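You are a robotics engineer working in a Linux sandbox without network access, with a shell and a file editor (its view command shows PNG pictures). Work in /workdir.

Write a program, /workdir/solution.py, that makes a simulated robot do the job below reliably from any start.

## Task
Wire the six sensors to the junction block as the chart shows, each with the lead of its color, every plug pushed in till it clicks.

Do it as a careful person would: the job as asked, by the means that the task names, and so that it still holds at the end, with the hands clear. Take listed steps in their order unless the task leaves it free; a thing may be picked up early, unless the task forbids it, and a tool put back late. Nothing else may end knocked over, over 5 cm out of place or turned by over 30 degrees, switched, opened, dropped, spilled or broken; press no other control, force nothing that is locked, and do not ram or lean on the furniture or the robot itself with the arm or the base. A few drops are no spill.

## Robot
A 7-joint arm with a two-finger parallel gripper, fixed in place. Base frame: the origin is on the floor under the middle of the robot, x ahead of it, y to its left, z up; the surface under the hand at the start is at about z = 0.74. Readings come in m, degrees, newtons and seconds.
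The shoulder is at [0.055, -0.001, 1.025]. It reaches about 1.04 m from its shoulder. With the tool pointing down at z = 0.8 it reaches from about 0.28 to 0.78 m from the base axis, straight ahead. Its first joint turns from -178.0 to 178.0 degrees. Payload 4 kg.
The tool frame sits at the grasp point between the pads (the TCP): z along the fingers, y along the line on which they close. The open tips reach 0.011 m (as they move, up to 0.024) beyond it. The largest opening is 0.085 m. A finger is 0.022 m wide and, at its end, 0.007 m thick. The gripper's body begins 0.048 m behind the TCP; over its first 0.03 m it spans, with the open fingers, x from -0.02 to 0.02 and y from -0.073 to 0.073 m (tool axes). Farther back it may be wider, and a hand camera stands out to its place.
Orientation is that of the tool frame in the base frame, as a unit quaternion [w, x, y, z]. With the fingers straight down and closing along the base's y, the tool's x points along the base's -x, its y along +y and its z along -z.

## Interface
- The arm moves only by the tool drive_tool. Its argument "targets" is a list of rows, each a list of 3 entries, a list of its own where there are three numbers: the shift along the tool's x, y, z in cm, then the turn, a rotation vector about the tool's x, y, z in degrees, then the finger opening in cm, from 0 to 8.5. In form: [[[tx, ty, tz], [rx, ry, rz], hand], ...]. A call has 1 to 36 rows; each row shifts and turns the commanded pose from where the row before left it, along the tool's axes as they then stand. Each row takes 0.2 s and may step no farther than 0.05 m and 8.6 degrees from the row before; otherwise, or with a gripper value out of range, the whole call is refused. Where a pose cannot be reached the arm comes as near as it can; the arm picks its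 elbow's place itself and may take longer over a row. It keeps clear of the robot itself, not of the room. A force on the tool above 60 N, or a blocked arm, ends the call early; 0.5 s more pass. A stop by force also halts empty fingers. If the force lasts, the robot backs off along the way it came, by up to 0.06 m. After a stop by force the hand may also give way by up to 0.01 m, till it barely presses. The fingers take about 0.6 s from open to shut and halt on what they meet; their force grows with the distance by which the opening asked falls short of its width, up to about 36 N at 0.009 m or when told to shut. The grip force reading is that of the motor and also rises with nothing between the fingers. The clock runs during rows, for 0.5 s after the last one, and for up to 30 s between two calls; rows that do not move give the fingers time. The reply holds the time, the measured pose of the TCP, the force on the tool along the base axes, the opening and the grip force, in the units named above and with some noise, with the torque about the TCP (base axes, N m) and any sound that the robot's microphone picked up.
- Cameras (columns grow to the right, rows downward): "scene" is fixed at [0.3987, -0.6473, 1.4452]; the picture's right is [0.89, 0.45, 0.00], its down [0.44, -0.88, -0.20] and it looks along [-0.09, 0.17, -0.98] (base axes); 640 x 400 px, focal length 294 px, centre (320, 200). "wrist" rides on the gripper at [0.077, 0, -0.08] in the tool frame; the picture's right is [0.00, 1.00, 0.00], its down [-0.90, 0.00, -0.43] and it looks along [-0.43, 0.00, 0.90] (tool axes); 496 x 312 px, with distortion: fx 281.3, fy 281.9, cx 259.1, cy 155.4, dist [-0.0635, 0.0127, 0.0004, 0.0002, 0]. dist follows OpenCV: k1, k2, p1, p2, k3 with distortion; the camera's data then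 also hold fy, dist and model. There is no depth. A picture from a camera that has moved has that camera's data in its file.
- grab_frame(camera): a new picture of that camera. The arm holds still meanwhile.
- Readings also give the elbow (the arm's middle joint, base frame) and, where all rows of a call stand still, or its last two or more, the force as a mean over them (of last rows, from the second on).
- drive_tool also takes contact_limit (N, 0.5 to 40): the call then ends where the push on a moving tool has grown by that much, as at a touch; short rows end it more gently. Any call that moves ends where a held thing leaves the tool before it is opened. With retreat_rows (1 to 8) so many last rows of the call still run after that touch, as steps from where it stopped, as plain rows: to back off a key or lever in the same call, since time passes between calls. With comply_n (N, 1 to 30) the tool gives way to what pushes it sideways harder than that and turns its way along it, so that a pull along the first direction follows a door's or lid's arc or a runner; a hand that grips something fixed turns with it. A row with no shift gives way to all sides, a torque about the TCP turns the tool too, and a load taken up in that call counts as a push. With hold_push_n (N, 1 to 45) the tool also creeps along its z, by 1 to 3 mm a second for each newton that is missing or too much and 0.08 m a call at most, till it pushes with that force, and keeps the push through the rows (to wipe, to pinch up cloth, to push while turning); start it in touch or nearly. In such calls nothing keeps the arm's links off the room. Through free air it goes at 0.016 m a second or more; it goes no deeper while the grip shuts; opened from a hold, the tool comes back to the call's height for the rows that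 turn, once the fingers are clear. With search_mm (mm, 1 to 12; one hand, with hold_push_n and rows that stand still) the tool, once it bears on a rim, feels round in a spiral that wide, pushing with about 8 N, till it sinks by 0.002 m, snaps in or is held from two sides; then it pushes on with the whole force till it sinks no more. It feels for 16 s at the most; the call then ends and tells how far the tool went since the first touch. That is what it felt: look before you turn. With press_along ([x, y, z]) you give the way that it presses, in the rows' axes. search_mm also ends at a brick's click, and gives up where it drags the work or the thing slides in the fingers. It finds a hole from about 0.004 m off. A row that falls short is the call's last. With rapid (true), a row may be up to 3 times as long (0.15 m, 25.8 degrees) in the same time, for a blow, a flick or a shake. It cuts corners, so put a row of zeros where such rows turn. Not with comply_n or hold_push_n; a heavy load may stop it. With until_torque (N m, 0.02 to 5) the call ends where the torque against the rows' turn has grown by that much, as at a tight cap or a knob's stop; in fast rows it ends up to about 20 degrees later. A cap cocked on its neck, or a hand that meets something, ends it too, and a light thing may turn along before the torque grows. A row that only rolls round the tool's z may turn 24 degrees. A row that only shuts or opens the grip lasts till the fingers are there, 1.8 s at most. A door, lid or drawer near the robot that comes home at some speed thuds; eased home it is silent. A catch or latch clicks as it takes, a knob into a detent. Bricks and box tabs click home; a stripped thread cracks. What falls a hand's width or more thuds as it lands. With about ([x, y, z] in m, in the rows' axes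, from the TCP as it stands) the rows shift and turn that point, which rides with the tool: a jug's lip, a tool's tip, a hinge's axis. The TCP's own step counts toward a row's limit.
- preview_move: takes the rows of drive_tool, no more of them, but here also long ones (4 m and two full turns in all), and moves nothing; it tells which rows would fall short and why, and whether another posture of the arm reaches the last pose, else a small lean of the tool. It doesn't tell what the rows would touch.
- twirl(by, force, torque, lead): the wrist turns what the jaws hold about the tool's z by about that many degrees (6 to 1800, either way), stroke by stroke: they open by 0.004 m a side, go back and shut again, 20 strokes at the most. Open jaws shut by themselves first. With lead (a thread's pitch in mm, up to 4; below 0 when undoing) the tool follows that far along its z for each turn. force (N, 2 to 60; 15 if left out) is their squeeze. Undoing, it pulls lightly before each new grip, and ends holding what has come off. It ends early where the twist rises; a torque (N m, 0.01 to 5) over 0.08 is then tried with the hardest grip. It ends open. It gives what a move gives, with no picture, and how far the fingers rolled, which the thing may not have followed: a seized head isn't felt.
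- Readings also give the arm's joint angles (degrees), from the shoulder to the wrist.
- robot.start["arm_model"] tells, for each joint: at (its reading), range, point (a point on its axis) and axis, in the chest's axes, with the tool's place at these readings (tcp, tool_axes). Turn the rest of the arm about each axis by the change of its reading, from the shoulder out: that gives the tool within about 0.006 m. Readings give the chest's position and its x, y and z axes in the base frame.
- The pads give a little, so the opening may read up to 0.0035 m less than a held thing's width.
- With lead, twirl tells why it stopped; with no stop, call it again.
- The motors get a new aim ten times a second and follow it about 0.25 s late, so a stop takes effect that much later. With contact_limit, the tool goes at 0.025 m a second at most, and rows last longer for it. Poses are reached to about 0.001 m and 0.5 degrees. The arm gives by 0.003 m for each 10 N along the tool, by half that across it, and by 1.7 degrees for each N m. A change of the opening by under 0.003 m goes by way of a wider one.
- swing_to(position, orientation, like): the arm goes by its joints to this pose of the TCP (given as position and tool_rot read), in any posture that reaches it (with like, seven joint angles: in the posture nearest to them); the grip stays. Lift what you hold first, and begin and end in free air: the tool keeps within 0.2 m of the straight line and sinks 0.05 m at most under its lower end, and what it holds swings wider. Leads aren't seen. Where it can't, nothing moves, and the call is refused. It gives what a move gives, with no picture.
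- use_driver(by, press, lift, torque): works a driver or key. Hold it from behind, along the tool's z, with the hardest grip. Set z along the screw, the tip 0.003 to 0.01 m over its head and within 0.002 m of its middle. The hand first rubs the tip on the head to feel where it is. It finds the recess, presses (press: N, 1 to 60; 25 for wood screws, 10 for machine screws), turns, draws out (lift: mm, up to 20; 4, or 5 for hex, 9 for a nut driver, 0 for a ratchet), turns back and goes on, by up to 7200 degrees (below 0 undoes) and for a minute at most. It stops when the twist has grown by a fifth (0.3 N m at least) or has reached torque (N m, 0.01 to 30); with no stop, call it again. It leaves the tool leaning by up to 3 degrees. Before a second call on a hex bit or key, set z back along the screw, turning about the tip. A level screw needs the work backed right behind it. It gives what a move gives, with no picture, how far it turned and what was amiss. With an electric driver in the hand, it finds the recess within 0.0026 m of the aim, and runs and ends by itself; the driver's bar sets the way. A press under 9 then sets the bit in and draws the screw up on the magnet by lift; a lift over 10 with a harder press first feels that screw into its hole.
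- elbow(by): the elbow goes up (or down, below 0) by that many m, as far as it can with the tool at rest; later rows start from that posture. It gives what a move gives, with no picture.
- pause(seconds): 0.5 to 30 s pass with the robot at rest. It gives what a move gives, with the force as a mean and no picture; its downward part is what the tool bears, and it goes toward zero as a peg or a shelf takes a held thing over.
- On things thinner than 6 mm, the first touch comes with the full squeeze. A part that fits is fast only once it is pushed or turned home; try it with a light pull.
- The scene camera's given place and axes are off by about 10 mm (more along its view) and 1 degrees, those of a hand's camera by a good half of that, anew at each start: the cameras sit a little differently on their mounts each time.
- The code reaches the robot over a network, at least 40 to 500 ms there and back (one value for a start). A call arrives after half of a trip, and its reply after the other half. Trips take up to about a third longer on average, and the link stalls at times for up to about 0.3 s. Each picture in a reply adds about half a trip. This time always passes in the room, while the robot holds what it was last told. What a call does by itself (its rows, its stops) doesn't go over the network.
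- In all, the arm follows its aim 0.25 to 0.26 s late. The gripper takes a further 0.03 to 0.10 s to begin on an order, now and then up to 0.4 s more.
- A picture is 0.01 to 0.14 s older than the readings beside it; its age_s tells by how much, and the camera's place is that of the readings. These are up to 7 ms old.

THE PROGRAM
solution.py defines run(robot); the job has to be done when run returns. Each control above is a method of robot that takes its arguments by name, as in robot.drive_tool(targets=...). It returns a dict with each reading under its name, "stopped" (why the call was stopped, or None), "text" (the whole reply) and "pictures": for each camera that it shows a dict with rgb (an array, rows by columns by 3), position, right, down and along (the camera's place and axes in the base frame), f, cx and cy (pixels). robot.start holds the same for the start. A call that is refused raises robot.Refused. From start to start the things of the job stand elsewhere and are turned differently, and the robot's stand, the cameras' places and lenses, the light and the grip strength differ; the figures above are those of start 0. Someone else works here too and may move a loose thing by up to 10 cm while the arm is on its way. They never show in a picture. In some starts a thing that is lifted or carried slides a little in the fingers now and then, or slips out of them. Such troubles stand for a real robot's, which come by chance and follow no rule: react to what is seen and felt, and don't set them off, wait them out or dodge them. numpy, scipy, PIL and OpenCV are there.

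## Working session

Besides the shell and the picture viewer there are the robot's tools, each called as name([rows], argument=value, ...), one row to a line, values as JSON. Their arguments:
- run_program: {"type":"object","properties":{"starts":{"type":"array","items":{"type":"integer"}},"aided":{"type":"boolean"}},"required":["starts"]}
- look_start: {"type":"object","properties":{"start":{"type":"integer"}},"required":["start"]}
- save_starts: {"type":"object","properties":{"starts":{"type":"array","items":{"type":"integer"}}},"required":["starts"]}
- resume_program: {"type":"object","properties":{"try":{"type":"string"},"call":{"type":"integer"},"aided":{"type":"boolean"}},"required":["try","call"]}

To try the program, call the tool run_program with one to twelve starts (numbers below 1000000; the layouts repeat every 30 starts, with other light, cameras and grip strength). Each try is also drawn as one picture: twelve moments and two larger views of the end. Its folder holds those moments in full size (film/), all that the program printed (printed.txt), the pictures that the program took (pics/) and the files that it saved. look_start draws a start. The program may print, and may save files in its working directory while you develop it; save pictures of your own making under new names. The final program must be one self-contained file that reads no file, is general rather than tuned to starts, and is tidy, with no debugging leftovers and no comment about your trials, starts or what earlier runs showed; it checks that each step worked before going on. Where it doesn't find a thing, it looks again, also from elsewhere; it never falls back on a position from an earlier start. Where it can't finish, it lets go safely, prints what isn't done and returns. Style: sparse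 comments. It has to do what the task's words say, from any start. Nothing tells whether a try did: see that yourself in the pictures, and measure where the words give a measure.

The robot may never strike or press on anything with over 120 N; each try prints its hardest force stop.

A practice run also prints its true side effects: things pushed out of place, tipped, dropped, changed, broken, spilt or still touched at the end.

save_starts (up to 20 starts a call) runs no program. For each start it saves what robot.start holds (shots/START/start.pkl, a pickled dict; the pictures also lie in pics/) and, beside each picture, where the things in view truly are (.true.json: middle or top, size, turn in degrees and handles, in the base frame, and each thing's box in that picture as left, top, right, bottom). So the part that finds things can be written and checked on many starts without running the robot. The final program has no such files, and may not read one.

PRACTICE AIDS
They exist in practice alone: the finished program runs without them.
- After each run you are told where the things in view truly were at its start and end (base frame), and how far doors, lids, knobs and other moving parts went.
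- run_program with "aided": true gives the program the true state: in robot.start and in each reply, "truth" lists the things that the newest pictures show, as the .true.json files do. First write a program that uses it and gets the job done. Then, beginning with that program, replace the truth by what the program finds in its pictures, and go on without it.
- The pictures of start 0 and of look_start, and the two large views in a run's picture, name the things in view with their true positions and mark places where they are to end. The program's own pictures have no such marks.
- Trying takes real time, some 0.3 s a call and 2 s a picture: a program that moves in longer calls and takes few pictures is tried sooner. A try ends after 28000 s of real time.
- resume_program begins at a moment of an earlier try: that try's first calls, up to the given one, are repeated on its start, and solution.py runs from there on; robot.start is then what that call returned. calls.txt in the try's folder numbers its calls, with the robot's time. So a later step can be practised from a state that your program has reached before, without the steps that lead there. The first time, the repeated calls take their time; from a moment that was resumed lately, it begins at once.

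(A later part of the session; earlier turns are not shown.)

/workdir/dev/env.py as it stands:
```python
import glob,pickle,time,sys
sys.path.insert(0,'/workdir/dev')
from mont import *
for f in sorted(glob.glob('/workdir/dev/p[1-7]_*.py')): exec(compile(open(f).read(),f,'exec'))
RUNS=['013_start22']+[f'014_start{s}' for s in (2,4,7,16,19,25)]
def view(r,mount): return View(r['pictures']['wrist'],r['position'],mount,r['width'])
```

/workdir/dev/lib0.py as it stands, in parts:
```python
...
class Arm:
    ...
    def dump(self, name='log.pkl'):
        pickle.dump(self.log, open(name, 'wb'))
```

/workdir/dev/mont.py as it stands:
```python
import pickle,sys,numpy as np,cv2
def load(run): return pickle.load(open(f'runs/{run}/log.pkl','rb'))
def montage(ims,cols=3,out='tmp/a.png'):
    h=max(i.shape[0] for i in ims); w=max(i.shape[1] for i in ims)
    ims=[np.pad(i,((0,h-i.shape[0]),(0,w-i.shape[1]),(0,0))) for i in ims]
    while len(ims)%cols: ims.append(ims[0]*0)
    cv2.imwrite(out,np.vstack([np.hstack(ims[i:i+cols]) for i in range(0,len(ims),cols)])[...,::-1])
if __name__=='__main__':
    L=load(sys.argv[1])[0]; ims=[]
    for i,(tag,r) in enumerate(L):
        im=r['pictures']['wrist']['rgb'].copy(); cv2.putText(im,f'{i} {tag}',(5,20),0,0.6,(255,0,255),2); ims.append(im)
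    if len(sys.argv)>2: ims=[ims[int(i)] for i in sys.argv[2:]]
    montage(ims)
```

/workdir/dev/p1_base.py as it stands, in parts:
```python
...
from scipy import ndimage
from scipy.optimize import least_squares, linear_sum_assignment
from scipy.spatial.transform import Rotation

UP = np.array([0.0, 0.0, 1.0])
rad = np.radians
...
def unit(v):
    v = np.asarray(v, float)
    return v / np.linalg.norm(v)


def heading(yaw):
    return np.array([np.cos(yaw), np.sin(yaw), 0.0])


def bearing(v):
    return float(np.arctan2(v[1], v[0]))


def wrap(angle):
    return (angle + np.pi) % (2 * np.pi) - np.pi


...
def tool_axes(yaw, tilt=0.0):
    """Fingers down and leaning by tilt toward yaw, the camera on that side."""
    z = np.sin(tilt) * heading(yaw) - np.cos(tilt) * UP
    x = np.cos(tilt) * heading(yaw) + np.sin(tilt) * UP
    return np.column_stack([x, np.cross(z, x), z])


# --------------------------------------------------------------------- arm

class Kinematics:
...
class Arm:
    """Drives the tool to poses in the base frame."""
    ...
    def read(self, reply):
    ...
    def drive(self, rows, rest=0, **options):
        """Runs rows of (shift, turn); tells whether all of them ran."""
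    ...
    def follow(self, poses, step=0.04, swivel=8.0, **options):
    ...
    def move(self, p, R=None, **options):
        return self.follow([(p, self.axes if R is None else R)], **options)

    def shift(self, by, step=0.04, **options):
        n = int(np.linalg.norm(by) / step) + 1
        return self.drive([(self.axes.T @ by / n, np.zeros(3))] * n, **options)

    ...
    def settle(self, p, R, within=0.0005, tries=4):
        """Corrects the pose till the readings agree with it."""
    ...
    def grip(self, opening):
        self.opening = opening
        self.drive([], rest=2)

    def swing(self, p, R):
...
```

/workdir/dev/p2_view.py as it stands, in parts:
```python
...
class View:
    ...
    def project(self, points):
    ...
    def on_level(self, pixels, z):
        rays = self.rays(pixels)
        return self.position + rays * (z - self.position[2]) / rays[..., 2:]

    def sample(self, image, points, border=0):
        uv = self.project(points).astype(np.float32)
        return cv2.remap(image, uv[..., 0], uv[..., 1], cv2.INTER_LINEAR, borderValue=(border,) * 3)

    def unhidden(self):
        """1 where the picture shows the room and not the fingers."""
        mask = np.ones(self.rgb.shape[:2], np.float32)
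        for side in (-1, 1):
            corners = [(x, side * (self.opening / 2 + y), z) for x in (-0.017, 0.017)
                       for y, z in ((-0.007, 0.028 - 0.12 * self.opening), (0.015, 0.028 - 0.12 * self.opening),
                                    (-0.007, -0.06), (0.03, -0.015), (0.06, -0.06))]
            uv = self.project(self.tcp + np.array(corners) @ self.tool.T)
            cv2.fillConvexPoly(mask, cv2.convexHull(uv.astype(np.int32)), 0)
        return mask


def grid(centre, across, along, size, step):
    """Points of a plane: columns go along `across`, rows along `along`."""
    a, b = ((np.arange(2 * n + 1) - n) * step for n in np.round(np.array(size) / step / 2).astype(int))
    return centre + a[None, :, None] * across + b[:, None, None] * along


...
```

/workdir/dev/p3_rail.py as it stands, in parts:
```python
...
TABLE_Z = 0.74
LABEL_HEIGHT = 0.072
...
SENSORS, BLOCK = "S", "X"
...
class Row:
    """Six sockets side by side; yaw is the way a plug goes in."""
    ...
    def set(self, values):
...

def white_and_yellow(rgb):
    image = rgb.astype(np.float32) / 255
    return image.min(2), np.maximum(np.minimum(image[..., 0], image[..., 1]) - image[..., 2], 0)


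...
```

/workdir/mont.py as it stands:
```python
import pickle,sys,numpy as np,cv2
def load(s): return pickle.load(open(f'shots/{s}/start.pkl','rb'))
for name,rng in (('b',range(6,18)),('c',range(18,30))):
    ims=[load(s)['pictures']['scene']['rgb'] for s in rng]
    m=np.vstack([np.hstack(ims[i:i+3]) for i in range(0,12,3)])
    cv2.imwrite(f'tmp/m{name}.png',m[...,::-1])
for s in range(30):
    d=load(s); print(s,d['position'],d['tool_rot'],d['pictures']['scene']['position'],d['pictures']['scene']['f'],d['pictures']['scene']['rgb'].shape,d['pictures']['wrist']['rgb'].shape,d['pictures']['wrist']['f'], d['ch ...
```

```bash
cd /workdir && cat > dev/e9.py <<'E'

import pickle
def run(robot):
    a = Arm(robot)
    log=[]
    yaw=rad(-45); d=heading(yaw); u=np.cross(d,UP); M=np.array([u,d,UP])
    O=np.array([0.3471,-0.3471,0.78])-0.016*d; R=tool_axes(yaw)
    def W(uu,v,z): return np.r_[(O+uu*u+v*d)[:2],0.74+z]
    def L(p): return (M@(np.array(p)-W(0,0,0)))
    def snap(tag,name,c='scene'):
        r=dict(a.reply,**robot.grab_frame(camera=c)); log.append((tag,r))
        T=[t for t in r['truth'] if t['name']==name+' plug']
        print(tag,name,[(L(t['centre']).round(3).tolist(),round(t['yaw']+135),t['tilt']) for t in T],a.reply['stopped'] or '')
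        return T
    def pick(t,tilt=0):
        py=rad(t['yaw']+90); B=np.array([*t['centre'][:2],0.7475])-0.0035*heading(py); Rg=tool_axes(py,tilt)
        tcp=B-0.0185*Rg[:,2]+0.004*np.sin(tilt)*UP
        a.opening=0.026; a.move(tcp+0.15*UP,Rg); a.move(tcp+0.02*UP,Rg); a.settle(tcp,Rg,0.001); 
        tip=Rg.T@(B+0.033*heading(py)-a.position)
        a.grip(0); a.shift(0.06*UP); return tip
    def insert(S,tip,tilt):
        Rg=tool_axes(yaw,tilt); T=S-Rg@tip
        a.follow([(T-0.02*d+0.05*UP,Rg),(T-0.015*d,Rg)],step=0.02)
        a.settle(T-0.004*d,Rg); snap('hand','-','wrist')
        a.drive([],rest=3,hold_push_n=20,search_mm=6,press_along=(a.axes.T@d).tolist()); print('  ',a.reply.get('heard'),a.reply.get('stops so far'))
        a.drive([],rest=2); a.grip(0.024); a.shift(0.12*UP)
    a.move(np.array([*a.position[:2],1.1]))
    a.swing(W(0.3,-0.05,0.3),R)
    for name,side,s1,s2,H,k,tilt in (('yellow',1,0.09,-0.25,0.48,0,0),('blue',-1,-0.13,0.21,0.48,0,15),('orange',1,0.05,-0.17,0.38,1,15),('red',-1,-0.09,0.25,0.38,1,20)):
        T=sorted(snap('start',name),key=lambda t:side*L(t['centre'])[0]); tilt=rad(tilt)
        tip=pick(T[k],tilt); Rg=tool_axes(yaw,tilt); Rh=tool_axes(yaw,tilt+rad(20))
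        p=L(a.position); a.move(W(p[0],p[1]-0.06,H),Rh,step=0.025,rest=3); snap('up',name)
        a.move(W(side*0.40,-0.06 if H>0.45 else -0.12,H),Rh,step=0.02,rest=3); snap('over',name)
        a.move(W(side*0.37,-0.06,0.36),Rh,step=0.02); snap('down',name)
        a.follow([(W(s1+side*0.12,-0.08,0.22),Rg),(W(s1,-0.06,0.11),Rg)],step=0.02); snap('laid',name)
        insert(W(s1,0,0.04),tip,tilt)
        T=sorted(snap('first',name),key=lambda t:t['centre'][2])
        tip=pick(T[0]); snap('hand','-','wrist')
        p=L(a.position)
        a.follow([(W(p[0],-0.1,0.18),a.axes),(W(s1,-0.1,0.22),R),(W(s2,-0.065,0.12),R)],step=0.02)
        insert(W(s2,0,0.04),tip,0); snap('second',name)
        a.move(W(0,-0.1,0.3),R)
    a.move(W(0,-0.1,0.4),tool_axes(yaw,rad(20)))
    snap('9','blue','wrist')
    pickle.dump((log,),open('log.pkl','wb'))
E
cat dev/p1_base.py dev/p2_view.py dev/e9.py > solution.py
```

```text
(no output)
```

run_program(starts=[0], aided=true)

```text
start 0: the program ran to its end; ended at 376 s after 190 calls; force stops 0; side effects: none; picture: runs/015_start0/film.png
truly, at the start (base frame, m): yellow lead middle [0.111, -0.444, 0.743]; yellow plug middle [0.2, -0.544, 0.747], turned -148.0 degrees; yellow plug middle [0.162, -0.568, 0.747], turned -148.0 degrees; green lead middle [0.76, 0.114, 0.743]; green plug middle [0.882, 0.057, 0.747], turned -125.0 degrees; green plug middle [0.856, 0.02, 0.747], turned -125.0 degrees; orange lead middle [0.079, -0.726, 0.743]; orange plug middle [0.196, -0.791, 0.747], turned -128.0 degrees; orange plug middle [0.168, -0.826, 0.747], turned -128.0 degrees; blue lead middle [0.661, -0.066, 0.743]; blue plug middle [0.747, -0.162, 0.747], turned -138.0 degrees; blue plug middle [0.714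, -0.192, 0.747], turned -138.0 degrees; red lead middle [0.714, 0.06, 0.743]; red plug middle [0.83, -0.008, 0.747], turned -130.0 degrees; red plug middle [0.801, -0.043, 0.747], turned -130.0 degrees; white lead middle [0.109, -0.542, 0.743]
truly, at the end (base frame, m): yellow lead middle [0.401, -0.162, 0.743]; yellow plug middle [0.593, -0.053, 0.747], turned -66.0 degrees; yellow plug middle [0.283, -0.348, 0.747], turned 152.0 degrees; green lead middle [0.76, 0.114, 0.743]; green plug middle [0.882, 0.057, 0.747], turned -125.0 degrees; green plug middle [0.856, 0.02, 0.747], turned -125.0 degrees; orange lead middle [0.079, -0.726, 0.743]; orange plug middle [0.197, -0.791, 0.748], turned -128.0 degrees; orange plug middle [0.168, -0.826, 0.747], turned -128.0 degrees; blue lead middle [0.242, -0.419, 0.746]; blue plug middle [0.275, -0.616, 0.748], turned 5.0 degrees; blue plug middle [0.359, -0.26, 0.747], turned 122.0 degrees; red lead middle [0.254, -0.411, 0.75]; red plug middle [0.406, -0.28, 0.752], turned -18.0 degrees; red plug middle [0.169, -0.568, 0.752], turned -119.0 degrees; white lead middle [0.143, -0.568, 0.743]
start yellow [([0.243, 0.051, 0.007], -13, 90), ([0.287, 0.041, 0.007], -13, 90)] 
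up yellow [([0.241, -0.002, 0.463], 0, 110), ([0.273, 0.034, 0.031], 190, 18)] 
over yellow [([0.4, -0.05, 0.465], 0, 110), ([0.412, -0.101, 0.03], 187, 10)] 
down yellow [([0.373, -0.048, 0.345], 0, 110), ([0.378, -0.159, 0.02], 228, 53)] 
laid yellow [([0.088, -0.054, 0.09], 0, 90), ([0.344, -0.012, 0.008], -26, 90)] 
hand - [] 
   None None
first yellow [([-0.046, -0.056, 0.008], 71, 90), ([0.346, -0.008, 0.008], 312, 90)] 
hand - [] 
hand - [] 
   None None
second yellow [([-0.235, -0.019, 0.021], 39, 104), ([0.066, -0.08, 0.008], 297, 90)] 
start blue [([-0.414, 0.168, 0.007], -3, 90), ([-0.369, 0.166, 0.007], -3, 90)] 
up blue [([-0.414, 0.168, 0.007], -3, 90), ([-0.366, 0.171, 0.007], -3, 90)] 
over blue [([-0.414, 0.168, 0.007], -3, 90), ([-0.366, 0.171, 0.007], -3, 90)] 
down blue [([-0.414, 0.168, 0.007], -3, 90), ([-0.366, 0.171, 0.007], -3, 90)] 
laid blue [([-0.414, 0.168, 0.007], -3, 90), ([-0.366, 0.171, 0.007], -3, 90)] 
hand - [] 
   None None
first blue [([-0.414, 0.168, 0.007], -3, 90), ([-0.366, 0.171, 0.007], -3, 90)] 
hand - [] 
hand - [] 
   None None
second blue [([0.216, 0.09, 0.008], 150, 90), ([-0.091, -0.051, 0.008], 249, 90)] 
start orange [([0.42, 0.224, 0.008], 7, 90), ([0.465, 0.228, 0.007], 7, 90)] 
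up orange [([0.42, 0.224, 0.008], 7, 90), ([0.465, 0.228, 0.007], 7, 90)] 
over orange [([0.42, 0.224, 0.008], 7, 90), ([0.465, 0.228, 0.007], 7, 90)] 
down orange [([0.42, 0.224, 0.008], 7, 90), ([0.465, 0.228, 0.007], 7, 90)] 
laid orange [([0.42, 0.224, 0.008], 7, 90), ([0.465, 0.228, 0.007], 7, 90)] 
hand - [] 
   None None
first orange [([0.42, 0.224, 0.008], 7, 90), ([0.465, 0.228, 0.007], 7, 90)] 
hand - [] 
hand - [] 
   None None
second orange [([0.42, 0.224, 0.008], 7, 90), ([0.465, 0.228, 0.007], 7, 90)] 
start red [([-0.581, 0.118, 0.007], 5, 90), ([-0.536, 0.122, 0.007], 5, 90)] 
up red [([-0.516, 0.113, 0.016], 209, 65)] 
over red [([-0.436, -0.064, 0.015], 229, 66)] 
down red [([-0.432, -0.063, 0.012], 227, 72)] 
laid red [([-0.091, -0.049, 0.092], 0, 90), ([-0.346, -0.066, 0.008], -21, 90)] 
hand - [] 
   None None
first red [([-0.091, 0.002, 0.012], 158, 86), ([-0.341, -0.063, 0.007], 237, 90)] 
hand - [] 
hand - [] 
   None None
second red [([0.282, 0.046, 0.012], 16, 98)] 
9 blue [([0.241, 0.155, 0.008], 140, 92), ([-0.07, -0.037, 0.007], 257, 90)]
```

```bash
cd /workdir && sed -i 's/O=np.array(\[0.3471,-0.3471,0.78\])-0.016\*d/O=np.array([0.3146,-0.357,0.78])-0.13*u/' dev/e9.py && cat dev/p1_base.py dev/p2_view.py dev/e9.py > solution.py
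```

```text
(no output)
```

run_program(starts=[0], aided=true)

```text
start 0: the program ran to its end; ended at 311 s after 192 calls; force stops 0; side effects: none; picture: runs/016_start0/film.png
truly, at the start (base frame, m): yellow lead middle [0.111, -0.444, 0.743]; yellow plug middle [0.2, -0.544, 0.747], turned -148.0 degrees; yellow plug middle [0.162, -0.568, 0.747], turned -148.0 degrees; green lead middle [0.76, 0.114, 0.743]; green plug middle [0.882, 0.057, 0.747], turned -125.0 degrees; green plug middle [0.856, 0.02, 0.747], turned -125.0 degrees; orange lead middle [0.079, -0.726, 0.743]; orange plug middle [0.196, -0.791, 0.747], turned -128.0 degrees; orange plug middle [0.168, -0.826, 0.747], turned -128.0 degrees; blue lead middle [0.661, -0.066, 0.743]; blue plug middle [0.747, -0.162, 0.747], turned -138.0 degrees; blue plug middle [0.714, -0.192, 0.747], turned -138.0 degrees; red lead middle [0.714, 0.06, 0.743]; red plug middle [0.83, -0.008, 0.747], turned -130.0 degrees; red plug middle [0.801, -0.043, 0.747], turned -130.0 degrees; white lead middle [0.109, -0.542, 0.743]
truly, at the end (base frame, m): yellow lead middle [0.391, -0.137, 0.766]; yellow plug middle [0.33, -0.315, 0.781], turned -136.0 degrees; yellow plug middle [0.566, -0.073, 0.781], turned -133.0 degrees; green lead middle [0.76, 0.114, 0.743]; green plug middle [0.882, 0.057, 0.747], turned -125.0 degrees; green plug middle [0.856, 0.02, 0.747], turned -125.0 degrees; orange lead middle [0.08, -0.725, 0.743]; orange plug middle [0.2, -0.788, 0.747], turned -128.0 degrees; orange plug middle [0.168, -0.826, 0.747], turned -128.0 degrees; blue lead middle [0.309, -0.224, 0.768]; blue plug middle [0.245, -0.4, 0.781], turned -135.0 degrees; blue plug middle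 [0.485, -0.16, 0.781], turned -134.0 degrees; red lead middle [0.291, -0.262, 0.775]; red plug middle [0.456, -0.189, 0.78], turned -133.0 degrees; red plug middle [0.217, -0.428, 0.781], turned 129.0 degrees; white lead middle [0.101, -0.56, 0.743]
start yellow [([0.343, 0.051, 0.007], -13, 90), ([0.387, 0.041, 0.007], -13, 90)] 
up yellow [([0.343, -0.002, 0.463], 0, 110), ([0.385, 0.073, 0.034], 191, 23)] 
over yellow [([0.4, -0.051, 0.464], 0, 110), ([0.347, -0.218, 0.043], 174, 15)] 
down yellow [([0.371, -0.049, 0.346], 0, 110), ([0.453, -0.06, 0.013], 188, 72)] 
laid yellow [([0.092, -0.055, 0.089], 0, 90), ([0.434, -0.058, 0.011], 295, 90)] 
hand - [] 
   snap None
first yellow [([0.09, -0.018, 0.041], 0, 88), ([0.428, -0.056, 0.01], 296, 84)] 
hand - [] 
hand - [] 
   None None
second yellow [([0.089, -0.019, 0.041], 0, 88), ([-0.249, -0.023, 0.041], 2, 88)] 
start blue [([-0.314, 0.168, 0.007], -3, 90), ([-0.269, 0.166, 0.007], -3, 90)] 
up blue [([-0.304, 0.03, 0.03], 167, 2)] 
over blue [([-0.413, -0.14, 0.03], 164, 10)] 
down blue [([-0.427, -0.118, 0.03], 105, 4)] 
laid blue [([-0.408, -0.111, 0.008], 72, 90), ([-0.131, -0.05, 0.09], 0, 90)] 
hand - [] 
   snap None
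first blue [([-0.395, -0.092, 0.008], 65, 90), ([-0.13, -0.019, 0.041], 1, 88)] 
hand - [] 
hand - [] 
   snap None
second blue [([0.21, -0.019, 0.041], 0, 88), ([-0.13, -0.019, 0.041], 1, 88)] 
start orange [([0.516, 0.224, 0.007], 7, 90), ([0.565, 0.228, 0.007], 7, 90)] 
up orange [([0.516, 0.224, 0.007], 7, 90), ([0.565, 0.228, 0.007], 7, 90)] 
over orange [([0.516, 0.224, 0.007], 7, 90), ([0.565, 0.228, 0.007], 7, 90)] 
down orange [([0.516, 0.224, 0.007], 7, 90), ([0.565, 0.228, 0.007], 7, 90)] 
laid orange [([0.516, 0.224, 0.007], 7, 90), ([0.565, 0.228, 0.007], 7, 90)] 
hand - [] 
   None None
first orange [([0.516, 0.224, 0.007], 7, 90), ([0.565, 0.228, 0.007], 7, 90)] 
hand - [] 
hand - [] 
   None None
second orange [([0.516, 0.224, 0.007], 7, 90), ([0.565, 0.228, 0.007], 7, 90)] 
start red [([-0.481, 0.119, 0.007], 3, 90), ([-0.437, 0.131, 0.008], 2, 90)] 
up red [([-0.445, 0.062, 0.017], 225, 60)] 
over red [([-0.403, -0.056, 0.016], 224, 65)] 
down red [([-0.392, -0.073, 0.013], 226, 71)] 
laid red [([-0.089, -0.051, 0.091], 0, 91), ([-0.316, -0.085, 0.008], -29, 89)] 
hand - [] 
   snap None
first red [([-0.09, -0.019, 0.041], 0, 89), ([-0.292, -0.087, 0.007], 48, 90)] 
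hand - [] 
hand - [] 
   snap None
second red [([-0.089, -0.019, 0.04], 2, 90), ([0.249, -0.019, 0.041], 264, 88)] 
9 blue [([0.21, -0.019, 0.041], 0, 89), ([-0.13, -0.019, 0.041], 1, 89)]
```

```bash
cd /workdir && python3 - <<'E'
import sys; sys.path.insert(0,'dev')
from mont import *
L=load('016_start0')[0]
W=[(i,t,r) for i,(t,r) in enumerate(L) if 'wrist' in r['pictures']]
ims=[]
for i,t,r in [W[k] for k in (0,1,2,5,11,12)]:
    im=r['pictures']['wrist']['rgb'].copy(); cv2.putText(im,f'{i} {t}',(5,20),0,0.6,(255,0,255),2); ims.append(im)
montage(ims)
E
grep -n "" runs/016_start0/calls.txt | sed -n 40,52p
```

```text
40:40 62.7 s drive_tool
41:41 63.7 s drive_tool
42:42 63.8 s grab_frame
43:43 66.8 s drive_tool
44:44 67.8 s drive_tool
45:45 69.0 s drive_tool
46:46 70.3 s drive_tool
47:47 70.4 s grab_frame
48:48 72.6 s drive_tool
49:49 72.7 s grab_frame
50:50 76.1 s drive_tool
51:51 78.2 s drive_tool
52:52 79.2 s drive_tool
```

View /workdir/tmp/a.png

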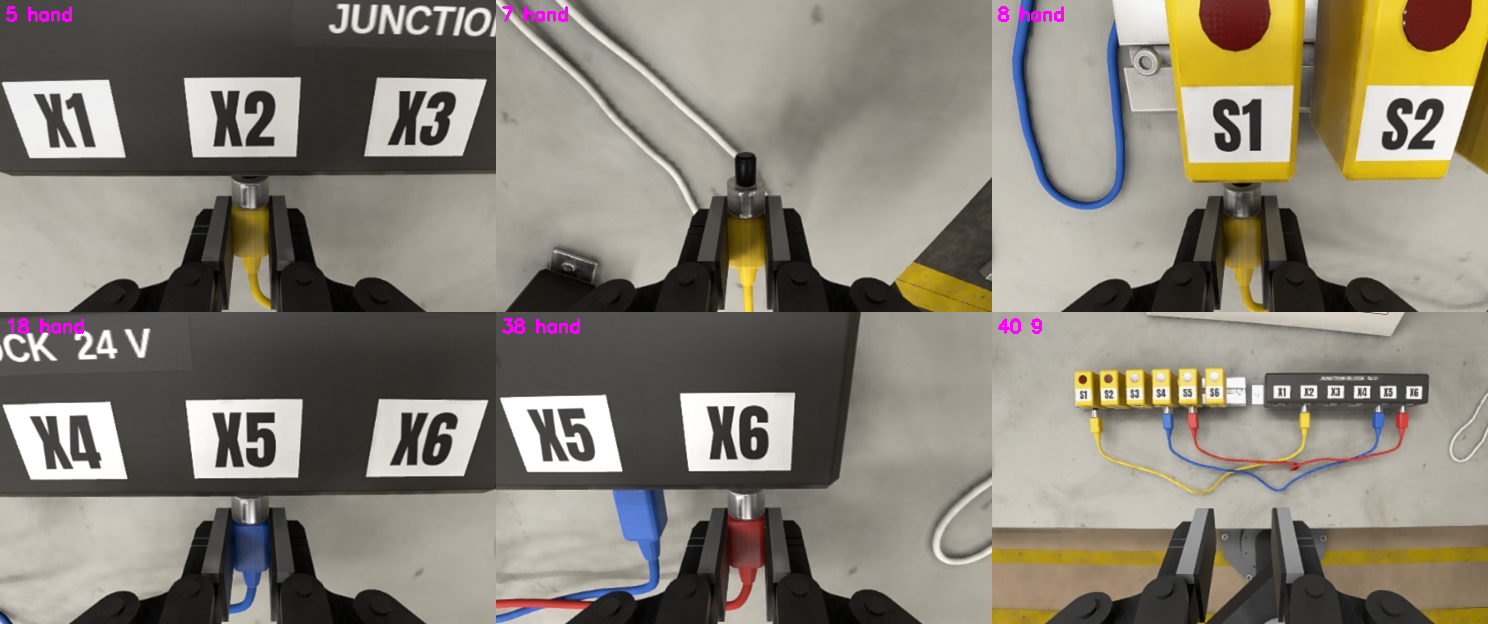

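```bash
cd /workdir && python3 - <<'E'
s=open('dev/p1_base.py').read()
s=s.replace("from scipy.optimize import least_squares, linear_sum_assignment\n","from scipy.optimize import least_squares, linear_sum_assignment, minimize\nfrom scipy.spatial import ConvexHull\n")
s=s.replace('''# --------------------------------------------------------------------- arm
''','''def box(origin, across, along, xs, ys, zs):
    return np.array([origin + x * across + y * along + z * UP for x, y, z in product(xs, ys, zs)])


class Solid:
    """A convex thing to keep clear of; `looks` names the tints it may be mistaken for."""

    def __init__(self, corners, looks=()):
        self.corners, self.looks = corners, looks
        self.planes = ConvexHull(corners).equations

    def distance(self, points):
        return (points @ self.planes[:, :3].T + self.planes[:, 3]).max(-1)


def climb(score, steps):
    """The offsets from zero at which score is highest, and its value there."""
    steps = np.array(steps, float)
    x = np.zeros(len(steps))
    for size in (1.0, 0.4):
        simplex = x + size * np.vstack([np.zeros(len(x)), np.eye(len(x))])
        result = minimize(lambda y: -score(y * steps), x, method="Nelder-Mead",
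                          options=dict(initial_simplex=simplex, xatol=0.04, fatol=np.inf, maxfev=60 * len(x)))
        x = result.x
    return x * steps, -result.fun


# --------------------------------------------------------------------- arm
''')
open('dev/p1_base.py','w').write(s)

s=open('dev/p2_view.py').read()
s=s.replace('''            uv = self.project(self.tcp + np.array(corners) @ self.tool.T)
            cv2.fillConvexPoly(mask, cv2.convexHull(uv.astype(np.int32)), 0)
        return mask
''','''            self.blank(mask, self.tcp + np.array(corners) @ self.tool.T)
        return mask

    def blank(self, mask, corners):
        """Clears a convex thing's outline in the mask."""
        steps = np.linspace(0, 1, 7)[:, None, None, None]
        points = (corners[:, None] * steps + corners[None] * (1 - steps)).reshape(-1, 3)
        points = points[(points - self.position) @ self.axes[:, 2] > 0.01]
        if len(points) > 2:
            cv2.fillConvexPoly(mask, cv2.convexHull(np.round(self.project(points)).astype(np.int32)), 0)
''')
s+='''

# ----------------------------------------------------------------- colours

HUES = {"red": (-25, 11), "orange": (11, 36), "yellow": (36, 75), "green": (100, 175), "blue": (195, 255)}
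COLOURS = (*HUES, "white")


def ramp(x, low, high):
    return np.clip((x - low) / (high - low), 0, 1)


def tints(view, grey):
    """For each colour, and for black, how much each pixel looks like it beside the given grey."""
    image = view.rgb.astype(np.float32) / grey.astype(np.float32)
    top, bottom = image.max(2), image.min(2)
    hue = (cv2.cvtColor(image / 8, cv2.COLOR_RGB2HSV)[..., 0] + 60) % 360 - 60
    strength = ramp((top - bottom) / np.maximum(top, 0.5), 0.15, 0.51)
    maps = {name: strength * ramp(hue, low - 3, low + 3) * ramp(hue, high + 3, high - 3) for name, (low, high) in HUES.items()}
    plain = np.where((strength > 0.2) | (top < 0.6), 1.0, bottom)
    around = cv2.medianBlur(np.clip(100 * plain, 80, 255).astype(np.uint8), 61) / np.float32(100)
    maps["white"] = ramp(bottom / around, 1.1, 1.42) * (1 - strength)
    maps["black"] = ramp(top / np.minimum(around, 1), 0.85, 0.3)
    return maps


def table_colour(view):
    """The commonest light and weakly coloured shade in the picture."""
    pixels = view.rgb[view.unhidden() > 0].astype(np.float32)
    top, bottom = pixels.max(1), pixels.min(1)
    plain = pixels[(bottom > 0.62 * top) & (top > 0.5 * np.percentile(top, 75))]
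    return np.maximum(np.median(plain if len(plain) else pixels, 0), 1)
'''
open('dev/p2_view.py','w').write(s)

s=open('dev/p3_rail.py').read()
s=s.replace('''

def white_and_yellow''','''
    def solids(self):
        foot = np.array([*self.sockets.mean(0)[:2], TABLE_Z])
        if self.kind == SENSORS:
            half, depth, rail, looks = 0.114, 0.053, 0.146, ("yellow", "orange", "red", "white", "black")
        else:
            half, depth, rail, looks = 0.124, 0.046, 0.142, ("white", "black")
        return [Solid(box(foot, self.along, self.inward, (-half, half), (0, depth), (0, LABEL_HEIGHT + 0.001)), looks),
                Solid(box(foot, self.along, self.inward, (-rail, rail), (0.004, 0.046), (0, 0.009)), ("white", "black"))]


def white_and_yellow''',1)
open('dev/p3_rail.py','w').write(s)
E
cat > dev/p4_chart.py <<'E'


# ------------------------------------------------------------------- chart

CHART_LEAN = rad(30)
CHART_LINES = 0.224 - 0.0337 * np.arange(6)   # up the sheet from its foot


class Chart:
    """The leaning sheet; foot is the middle of its lower edge."""

    def __init__(self, foot, yaw):
        self.foot, self.yaw = np.array([foot[0], foot[1], TABLE_Z + 0.002]), yaw
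        self.back = heading(yaw)
        self.across = np.cross(self.back, UP)
        self.up = np.cos(CHART_LEAN) * UP + np.sin(CHART_LEAN) * self.back

    def at(self, across, up):
        return self.foot + np.asarray(across)[..., None] * self.across + np.asarray(up)[..., None] * self.up

    def solid(self):
        sheet = self.at(*np.array(list(product((-0.213, 0.213), (-0.002, 0.304)))).T)
        rear = box(self.foot, self.across, self.back, (-0.213, 0.213), (0.196,), (-0.002, 0.01))
        return Solid(np.vstack([sheet - 0.002 * self.back, rear]), (*COLOURS, "black"))


def chart_in(view, middle, yaw):
    """The chart behind the rail's middle, found by its coloured bars, or None."""
    maps = tints(view, table_colour(view))
    coloured = sum(maps[name] for name in HUES) * view.unhidden()
    bar = [(x, 0) for x in (-0.102, -0.09, -0.07, -0.055, 0.055, 0.07, 0.09, 0.102)]
    beside = [(x, y) for x in (-0.09, 0, 0.09) for y in (-0.0168, 0.0168)] + [(-0.114, 0), (0.114, 0)]
    x, y = np.array(bar + beside).T
    weights = np.repeat([1 / len(bar), -1 / len(beside)], [len(bar), len(beside)])

    def scores(image, chart, shifts):
        points = chart.at(x, y + CHART_LINES[:, None]).reshape(1, -1, 3) + shifts.reshape(-1, 1, 3)
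        return (view.sample(image, points).reshape(-1, 6, len(x)) @ weights).sum(1) / 5

    inward, soft = heading(yaw), cv2.GaussianBlur(coloured, (0, 0), 1.5)
    shifts = grid(0.22 * inward, np.cross(inward, UP), inward, (0.7, 0.4), 0.006).reshape(-1, 3)
    best = (-1.0, None)
    for angle in yaw + rad(np.arange(-45, 46, 3)):
        values = scores(soft, Chart(middle, angle), shifts)
        if values.max() > best[0]:
            best = (values.max(), Chart(middle + shifts[values.argmax()], angle))

    def moved(by):
        return Chart(best[1].foot[:2] + by[:2], best[1].yaw + by[2])

    by, score = climb(lambda by: scores(soft, moved(by), np.zeros(3))[0], (0.004, 0.004, 0.02))
    return moved(by) if score > 0.55 else None


def figure_patterns():
    """The figures 1 to 6, as strokes on a grid of 0.5 mm."""
    def arc(x, y, rx, ry, start, end):
        return cv2.ellipse2Poly((x, y), (rx, ry), 0, start, end, 15).tolist()

    strokes = (
        [[(5, 11), (13, 5), (13, 33)], [(4, 33), (21, 33)]],
        [arc(12, 12, 7, 7, 190, 390) + [(5, 30), (4, 33), (21, 33)]],
        [arc(12, 12, 7, 7, 200, 450), arc(12, 26, 8, 7, -90, 165)],
        [[(17, 34), (17, 5), (3, 27), (22, 27)]],
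        [[(20, 5), (6, 5), (5, 19)], arc(12, 24, 8, 9, -135, 155)],
        [arc(12, 24, 8, 9, 0, 360), [(4, 24)] + arc(13, 17, 9, 12, 180, 320)],
    )
    patterns = np.zeros((6, 39, 25), np.float32)
    for pattern, lines in zip(patterns, strokes):
        cv2.polylines(pattern, [np.array(line, np.int32) for line in lines], False, 1, 4)
    return [cv2.GaussianBlur(pattern, (0, 0), 1.8) for pattern in patterns]


def assign(scores):
    """The best pairing of lines with six choices, or None where it is unclear."""
    lines, choices = linear_sum_assignment(-scores)
    own = scores[lines, choices]
    swaps = own[:, None] + own[None] - scores[:, choices] - scores[:, choices].T
    return choices if own.min() > 0.45 and (swaps + np.eye(6)).min() > 0.1 else None


def read_chart(view, chart):
    """For each colour its sensor and its input, counted from 0, or None."""
    def patch(image, across, up, size):
        return view.sample(image, grid(chart.at(across, up), chart.across, -chart.up, size, 0.0005))

    maps = tints(view, table_colour(view))
    shades = np.array([[patch(maps[name], 0.08, up, (0.04, 0.01)).mean() for name in HUES] for up in CHART_LINES])
    colours = assign(np.column_stack([shades, 1 - shades.sum(1)]))
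    ink, patterns = -view.rgb.astype(np.float32).mean(2), figure_patterns()
    numbers = [assign(np.array([[cv2.matchTemplate(patch(ink, across, up, (0.02, 0.026)), pattern, cv2.TM_CCOEFF_NORMED).max()
                                 for pattern in patterns] for up in CHART_LINES])) for across in (-0.1385, 0.1555)]
    if any(column is None for column in (colours, *numbers)):
        return None
    return {COLOURS[c]: (int(s), int(x)) for c, s, x in zip(colours, *numbers)}
E
cat > dev/t5.py <<'E'
from env import *
import env
ims=[]
A=env.assign
def spy(sc):
    l,c=linear_sum_assignment(-sc); own=sc[l,c]; sw=own[:,None]+own[None]-sc[:,c]-sc[:,c].T
    print('    ',c+1,own.min().round(2),(sw+np.eye(6)).min().round(2),end=''); return A(sc)
env.assign=spy
for run in RUNS:
    L,mount,rv=load(run)
    rows=[Row('S',[0,0,0],0),Row('X',[0,0,0],0)]; [r.set(v) for r,v in zip(rows,rv)]
    O=(rows[0].sockets.mean(0)+rows[1].sockets.mean(0))/2
    v=view([r for t,r in L if t=='chart'][0],mount); t=time.time()
    c=chart_in(v,O,rows[0].yaw)
    if c is None: print(run,None); continue
    print(run,round(time.time()-t,1),np.round([(c.foot-O)@rows[0].along,(c.foot-O)@rows[0].inward],3),round(np.degrees(c.yaw-rows[0].yaw)),end='')
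    print(read_chart(v,c) is not None)
    ims.append(np.hstack([v.sample(v.rgb,grid(c.at(x,0.14),c.across,-c.up,(0.04,0.21),0.0005)) for x in (-0.1385,0.1555)]))
ims.append(np.repeat((np.vstack(figure_patterns())*255).astype(np.uint8)[...,None],3,2))
montage(ims,8)
E
python3 dev/t5.py
```

```text
013_start22 1.5 [-0.046  0.171] 20     [3 4 2 5 1 6] 1.0 1.0     [4 2 5 1 3 6] 0.34 0.01     [4 5 1 2 6 3] 0.33 0.02False
014_start2 1.6 [0.149 0.255] 9     [3 4 2 5 1 6] 1.0 1.0     [1 2 5 6 3 4] 0.48 0.08     [2 5 1 3 6 4] 0.41 0.06False
014_start4 1.2 [0.031 0.238] -17     [3 4 2 5 1 6] 1.0 1.0     [4 2 5 1 3 6] 0.44 0.11     [2 5 1 3 4 6] 0.47 0.08False
014_start7 1.2 [0.054 0.168] 4     [3 4 2 5 1 6] 1.0 1.0     [4 2 5 1 3 6] 0.36 0.05     [4 5 1 2 6 3] 0.34 0.0False
014_start16 1.3 [-0.021  0.087] 1     [3 4 2 5 1 6] 1.0 1.0     [3 4 5 1 2 6] 0.33 0.06     [2 5 4 3 1 6] 0.46 0.01False
014_start19 1.3 [-0.048  0.096] -9     [3 4 2 5 1 6] 1.0 1.0     [4 2 5 1 3 6] 0.34 0.05     [2 5 1 3 4 6] 0.43 0.03False
014_start25 1.2 [0.054 0.163] -5     [3 4 2 5 1 6] 1.0 1.0     [4 2 5 1 3 6] 0.33 0.05     [2 5 1 3 6 4] 0.33 0.03False
```

View /workdir/tmp/a.png

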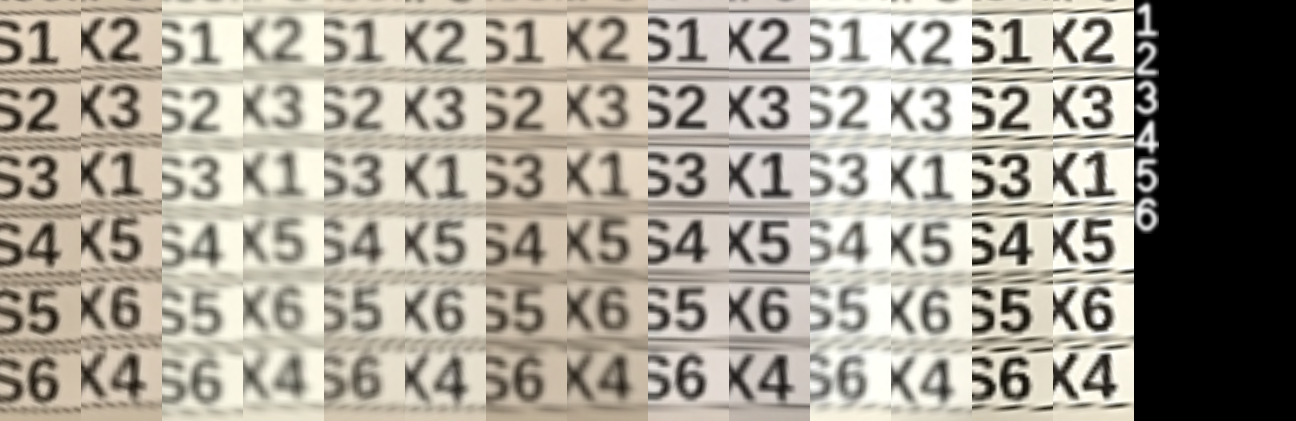

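```bash
cd /workdir && sed -i 's/chart.across, -chart.up, size, 0.0005))/chart.across, -chart.up, size, 0.00066))/; s/(0.02, 0.026)), pattern/(0.025, 0.034)), pattern/; s/(-0.1385, 0.1555)\]$/(-0.137, 0.157)]/; s/as strokes on a grid of 0.5 mm/as strokes on a grid of 0.66 mm/' dev/p4_chart.py && python3 dev/t5.py
```

```text
013_start22 1.6 [-0.046  0.171] 20     [3 4 2 5 1 6] 1.0 1.0     [1 2 3 4 5 6] 0.87 0.25     [2 3 1 5 6 4] 0.87 0.31True
014_start2 1.4 [0.149 0.255] 9     [3 4 2 5 1 6] 0.99 1.0     [1 2 3 4 5 6] 0.88 0.27     [2 3 1 5 6 4] 0.91 0.25True
014_start4 1.5 [0.031 0.238] -17     [3 4 2 5 1 6] 1.0 1.0     [1 2 3 4 5 6] 0.9 0.32     [2 3 1 5 6 4] 0.9 0.27True
014_start7 1.3 [0.054 0.168] 4     [3 4 2 5 1 6] 1.0 1.0     [1 2 3 4 5 6] 0.88 0.28     [2 3 1 5 6 4] 0.89 0.35True
014_start16 1.3 [-0.021  0.087] 1     [3 4 2 5 1 6] 1.0 1.0     [1 2 3 4 5 6] 0.89 0.24     [2 3 1 5 6 4] 0.88 0.25True
014_start19 1.3 [-0.048  0.096] -9     [3 4 2 5 1 6] 1.0 1.0     [1 2 3 4 5 6] 0.9 0.31     [2 3 1 5 6 4] 0.86 0.25True
014_start25 1.3 [0.054 0.163] -5     [3 4 2 5 1 6] 1.0 1.0     [1 2 3 4 5 6] 0.85 0.25     [2 3 1 5 6 4] 0.86 0.29True
```

```bash
cd /workdir && cat > dev/p5_plug.py <<'E'


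# ------------------------------------------------------------------- plugs

PLUG_HALF = 0.0075     # half the side of its square body
PLUG_TIP = 0.033       # from the middle of the body
SEATED = 0.0225        # from the middle of the body to the socket's face
SIDE, TOP, SLEEVE, NOSE = 1, 2, 3, 4


class Plug:
    """centre is the middle of its body, axis points toward its tip."""

    def __init__(self, colour, centre, axis, above=UP):
        self.colour, self.centre, self.axis = colour, np.array(centre, float), unit(axis)
        self.aside = unit(np.cross(above, self.axis))
        self.above = np.cross(self.axis, self.aside)
        self.body = self.nose = 0.0   # how plainly these were seen

    def at(self, points):
        return self.centre + np.asarray(points, float) @ np.array([self.axis, self.aside, self.above])

    def moved(self, along=0.0, aside=0.0, above=0.0, yaw=0.0, pitch=0.0):
        axis = self.axis + np.tan(yaw) * self.aside + np.tan(pitch) * self.above
        return Plug(self.colour, self.at([along, aside, above]), axis, self.above)

    def solid(self):
        corners = list(product((-0.028, SEATED), (-0.0085, 0.0085), (-0.0085, 0.0085)))
        return Solid(self.at(corners), (*COLOURS, "black"))


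def plug_parts():
    """Convex parts of a plug, as (kind, corners)."""
    def tube(*rings):
        return np.array([(s, r * np.cos(a), r * np.sin(a)) for s, r in rings for a in np.arange(12) * np.pi / 6])

    edge = PLUG_HALF - 0.0015
    outline = [(y * a, z * b) for y, z in ((PLUG_HALF, edge), (edge, PLUG_HALF)) for a in (-1, 1) for b in (-1, 1)]
    return [(TOP, tube((-0.026, 0.0033), (-0.012, 0.005))),
            (SIDE, np.array([(s, y, z) for s in (-0.012, 0.012) for y, z in outline])),
            (TOP, np.array(list(product((-0.0115, 0.0115), (-0.007, 0.007), (PLUG_HALF,))))),
            (SLEEVE, tube((0.012, 0.007), (0.024, 0.007))),
            (NOSE, tube((0.024, 0.00425), (PLUG_TIP, 0.00425)))]


PLUG_PARTS = plug_parts()


class Outline:
    """Compares a plug's outline with the piece of a picture around its expected place."""

    def __init__(self, view, plug, room=0.012):
        self.view = view
        corners = view.project(plug.at(list(product((-0.026 - room, PLUG_TIP + room), *[(-0.008 - room, 0.008 + room)] * 2))))
        pixel = np.linalg.norm(plug.centre - view.position) / view.focal[0]
        self.zoom, self.corner = pixel / 0.0004, corners.min(0)
        size = np.clip((corners.max(0) - self.corner) * self.zoom, 8, 400).astype(int)
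        shift = np.array([[1 / self.zoom, 0, self.corner[0]], [0, 1 / self.zoom, self.corner[1]]])

        def cut(image):
            return cv2.warpAffine(image, shift, tuple(size.tolist()), flags=cv2.INTER_LINEAR | cv2.WARP_INVERSE_MAP)

        self.clear, self.clear_black = cut(view.clear[plug.colour]), cut(view.clear["black"])
        self.colour, self.black = cut(view.maps[plug.colour]), cut(view.maps["black"])
        own, strict = self.colour - 0.5 * self.clear, plug.colour != "white"
        self.worth = np.stack([0 * own, own if strict else 0.3 * (own + 0.3 * self.clear), own,
                               0.5 * strict * (0.3 * self.clear - self.colour),
                               1.5 * (self.black - 0.5 * self.clear_black)]).reshape(5, -1)
        self.index = np.arange(self.worth.shape[1])

    def draw(self, plug):
        labels = np.zeros(self.colour.shape, np.uint8)
        level = (self.view.position - plug.centre) @ plug.axis
        for kind, corners in sorted(PLUG_PARTS, key=lambda part: -abs(np.clip(level, *part[1][[0, -1], 0]) - level)):
            uv = (self.view.project(plug.at(corners)) - self.corner) * self.zoom
            cv2.fillConvexPoly(labels, cv2.convexHull(np.round(16 * uv).astype(np.int32)), kind, shift=4)
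        return labels

    def score(self, plug):
        return self.worth[self.draw(plug).ravel(), self.index].sum() / 1500

    def rate(self, plug):
        labels = self.draw(plug)
        plug.body = float(self.colour[labels == TOP].sum() / max((labels == TOP).sum(), 1))
        plug.nose = float(self.black[labels == NOSE].sum() / max((labels == NOSE).sum(), 1))
        return plug


def fit_plug(plug, views, steps, leeway=None):
    """The plug moved, in the ways that steps names, to where the views show it."""
    outlines = [Outline(view, plug) for view in views]

    def score(x):
        by = dict(zip(steps, x))
        moved = plug.moved(**by)
        return sum(o.score(moved) for o in outlines) - sum(0.01 * (by[k] / size) ** 2 for k, size in (leeway or {}).items())

    return outlines[-1].rate(plug.moved(**dict(zip(steps, climb(score, list(steps.values()))[0]))))


FLAT = dict(along=0.002, aside=0.002, yaw=0.1)


def plugs_in(view, colour, near, size, z=TABLE_Z + PLUG_HALF):
    """The plugs of a colour within a square, taken to lie level at height z; the plainest first."""
    points = grid(np.array([*near[:2], z]), np.eye(3)[0], np.eye(3)[1], (size, size), 0.0015)
    mass = cv2.GaussianBlur(view.sample(view.maps[colour], points + PLUG_HALF * UP), (0, 0), 2.7)
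    tops = np.argwhere((mass > 0.58) & (mass == ndimage.maximum_filter(mass, 9)))
    coloured = [(list(product((-9, -3, 3, 9), (-4.5, 0, 4.5), (7.5,))), 1.0), (list(product((-8, 0, 8), (-14, 14), (0,))), -0.5),
                ([(-18, 0, 4)], 0.3), ([(18, -3, 6), (18, 3, 6)], -0.3 * (colour != "white"))]
    black = [(list(product((27, 30), (-1.5, 1.5), (3,))), 0.8), ([(41, 0, 0), (30, -10, 0), (30, 10, 0)], -0.4)]
    guesses = [Plug(colour, along * heading(yaw), heading(yaw))
               for yaw in rad(np.arange(0, 360, 8)) for along in (-0.008, -0.004, 0, 0.004, 0.008)]
    probes = [(view.maps[name], np.array([guess.at(0.001 * np.array(spots)) for guess in guesses]), weight)
              for name, groups in ((colour, coloured), ("black", black)) for spots, weight in groups]
    rough = []
    for place in points[tuple(tops.T)]:
        scores = sum(weight * view.sample(image, spots + place).mean(1) for image, spots, weight in probes)
        best = guesses[scores.argmax()]
        rough.append((scores.max(), Plug(colour, best.centre + place, best.axis)))
    found = []
    for score, plug in sorted(rough, key=lambda item: -item[0])[:8]:
        if score > 1.05 and all(np.linalg.norm(plug.centre - other.centre) > 0.013 for other in found):
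            plug = fit_plug(plug, [view], FLAT)
            if plug.body > 0.55 and plug.nose > 0.4 and all(np.linalg.norm(plug.centre - other.centre) > 0.012 for other in found):
                found.append(plug)
    return found
E
python3 - <<'E'
s=open('/workdir/dev/p2_view.py').read()
s=s.replace('''    def blank(self, mask, corners):''','''    def sort_colours(self, grey, solids):
        """Maps each tint, leaving out the fingers and the known things that look like it."""
        self.maps, unhidden = tints(self, grey), self.unhidden()
        self.clear = {name: unhidden.copy() for name in self.maps}
        for solid in solids:
            mask = np.ones_like(unhidden)
            self.blank(mask, solid.corners)
            for name in solid.looks:
                self.clear[name] *= cv2.erode(mask, np.ones((3, 3)))
        for name in self.maps:
            self.maps[name] *= self.clear[name]

    def blank(self, mask, corners):''')
open('/workdir/dev/p2_view.py','w').write(s)
E
cat >> dev/env.py <<'E'
def world(run):
    L,mount,rv=load(run)[:3]
    rows=[Row('S',[0,0,0],0),Row('X',[0,0,0],0)]; [r.set(v) for r,v in zip(rows,rv)]
    O=(rows[0].sockets.mean(0)+rows[1].sockets.mean(0))/2
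    c=chart_in(view([r for t,r in L if t=='chart'][0],mount),O,rows[0].yaw)
    return L,mount,rows,O,rows[0].solids()+rows[1].solids()+[c.solid()]
def drawplug(im,v,p,col=(255,0,255)):
    for k,c in PLUG_PARTS: cv2.polylines(im,[cv2.convexHull(np.round(v.project(p.at(c))).astype(np.int32))],True,col,1)
E
cat > dev/t6.py <<'E'
from env import *
errs={}; ims=[]; T=0;n=0
for run in RUNS:
    L,mount,rows,O,solids=world(run)
    truth={}
    for tag,r in L:
        for t in r['truth']:
            if t['name'].endswith('plug'): truth[tuple(t['centre'])]=t
    for i,(tag,r) in enumerate(L):
        if tag not in('close','pre','side'): continue
        t0=time.time(); v=view(r,mount); v.sort_colours(table_colour(v),solids); un=v.unhidden()
        mid=v.on_level(v.centre,0.74); bad=[]; im=v.rgb.copy()
        for col in COLOURS:
            F=plugs_in(v,col,mid,2.2*(v.position[2]-0.74))
            Tr=[t for t in truth.values() if t['name']==col+' plug']
            used=set()
            for p in F:
                drawplug(im,v,p)
                c=p.centre+0.0035*p.axis; d=[np.linalg.norm(c[:2]-t['centre'][:2]) for t in Tr]
                if d and min(d)<0.008:
                    k=int(np.argmin(d)); used.add(k); e=c-Tr[k]['centre']
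                    errs.setdefault((tag,col=='white'),[]).append((1000*e@p.axis,1000*e@p.aside,np.degrees(wrap(bearing(p.axis)-rad(Tr[k]['yaw']+90))),p.body,p.nose))
                elif len(Tr)==2: bad.append(('false',col,round(p.body,2),round(p.nose,2)))
            for k,t in enumerate(Tr):
                d=heading(rad(t['yaw']+90)); P=np.array([[np.array(t['centre'])+s*d for s in(-0.02,0,0.03)]])
                if k not in used and v.sample(v.clear[col]*v.clear['black'],P).min()>0.9: bad.append(('miss',col))
        T+=time.time()-t0; n+=1
        if bad: print(run,i,tag,bad); cv2.putText(im,f'{run} {i}',(5,20),0,0.6,(255,0,255),2); ims.append(im)
print(T/n)
for k,e in errs.items(): e=np.array(e); print(k,len(e),'mean',e.mean(0).round(2),'sd',e.std(0).round(2),'max',abs(e[:,:3]).max(0).round(1),e[:,3:].min(0).round(2))
if ims: montage(ims[:9])
E
python3 dev/t6.py
```

```text
013_start22 10 side [('false', 'yellow', 0.95, 0.79)]
013_start22 11 side [('false', 'yellow', 0.99, 0.97), ('false', 'yellow', 0.99, 0.95)]
013_start22 13 side [('false', 'yellow', 0.99, 0.99), ('false', 'yellow', 0.99, 0.97)]
013_start22 14 side [('false', 'yellow', 1.0, 0.55)]
013_start22 17 pre [('miss', 'yellow')]
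013_start22 18 close [('miss', 'yellow')]
013_start22 22 close [('miss', 'red')]
014_start2 12 side [('false', 'yellow', 0.99, 0.88)]
014_start2 13 side [('false', 'yellow', 0.84, 0.45)]
014_start4 10 side [('false', 'yellow', 0.97, 0.69)]
014_start4 11 side [('false', 'yellow', 0.99, 0.86), ('false', 'yellow', 0.99, 0.88)]
014_start4 12 side [('false', 'yellow', 0.97, 0.7), ('miss', 'yellow')]
014_start4 13 side [('false', 'yellow', 0.99, 0.9), ('false', 'yellow', 0.99, 0.85)]
014_start7 9 side [('false', 'yellow', 0.96, 0.79)]
014_start7 10 side [('false', 'yellow', 0.99, 0.92)]
014_start7 12 side [('false', 'yellow', 0.99, 0.91)]
014_start7 13 side [('false', 'orange', 0.8, 0.72)]
014_start7 14 close [('false', 'orange', 0.68, 0.82)]
014_start7 17 close [('miss', 'green')]
014_start7 19 close [('false', 'yellow', 0.98, 0.7)]
014_start16 10 side [('false', 'yellow', 0.99, 0.87)]
014_start16 11 side [('false', 'yellow', 0.68, 0.44)]
014_start19 9 side [('false', 'yellow', 1.0, 0.41), ('false', 'yellow', 0.97, 0.85)]
014_start19 10 side [('false', 'yellow', 0.99, 0.92), ('false', 'yellow', 0.89, 0.51)]
014_start19 11 side [('false', 'yellow', 0.93, 0.55)]
014_start19 12 side [('false', 'orange', 0.72, 0.58), ('false', 'yellow', 0.99, 0.84), ('false', 'yellow', 0.83, 0.75)]
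014_start19 15 close [('miss', 'blue')]
014_start25 9 side [('false', 'yellow', 0.97, 0.79)]
014_start25 10 side [('false', 'yellow', 0.99, 0.92)]
014_start25 12 side [('false', 'yellow', 0.99, 0.85)]
0.7577712674071824
('side', False) 124 mean [-1.77 -0.09 -0.1   0.94  0.8 ] sd [0.62 0.66 0.77 0.05 0.06] max [3.4 2.2 3.4] [0.76 0.56]
('side', True) 9 mean [-0.92  0.44  0.16  0.73  0.76] sd [0.45 0.65 2.17 0.08 0.06] max [1.8 1.7 5.8] [0.6  0.64]
('close', False) 55 mean [-1.56 -0.19 -0.39  0.93  0.89] sd [0.43 0.4  0.65 0.05 0.04] max [2.5 1.1 2.8] [0.77 0.75]
('pre', False) 22 mean [-1.46 -0.21 -0.45  0.93  0.91] sd [0.29 0.53 1.11 0.07 0.04] max [2.2 1.2 4.3] [0.72 0.82]
('pre', True) 4 mean [-1.35  0.06 -0.95  0.74  0.9 ] sd [0.24 0.29 0.89 0.12 0.03] max [1.8 0.5 2.2] [0.57 0.85]
('close', True) 7 mean [-1.17  0.21 -0.4   0.84  0.9 ] sd [0.2  0.39 0.84 0.03 0.03] max [1.5 0.6 1.9] [0.8  0.86]
```

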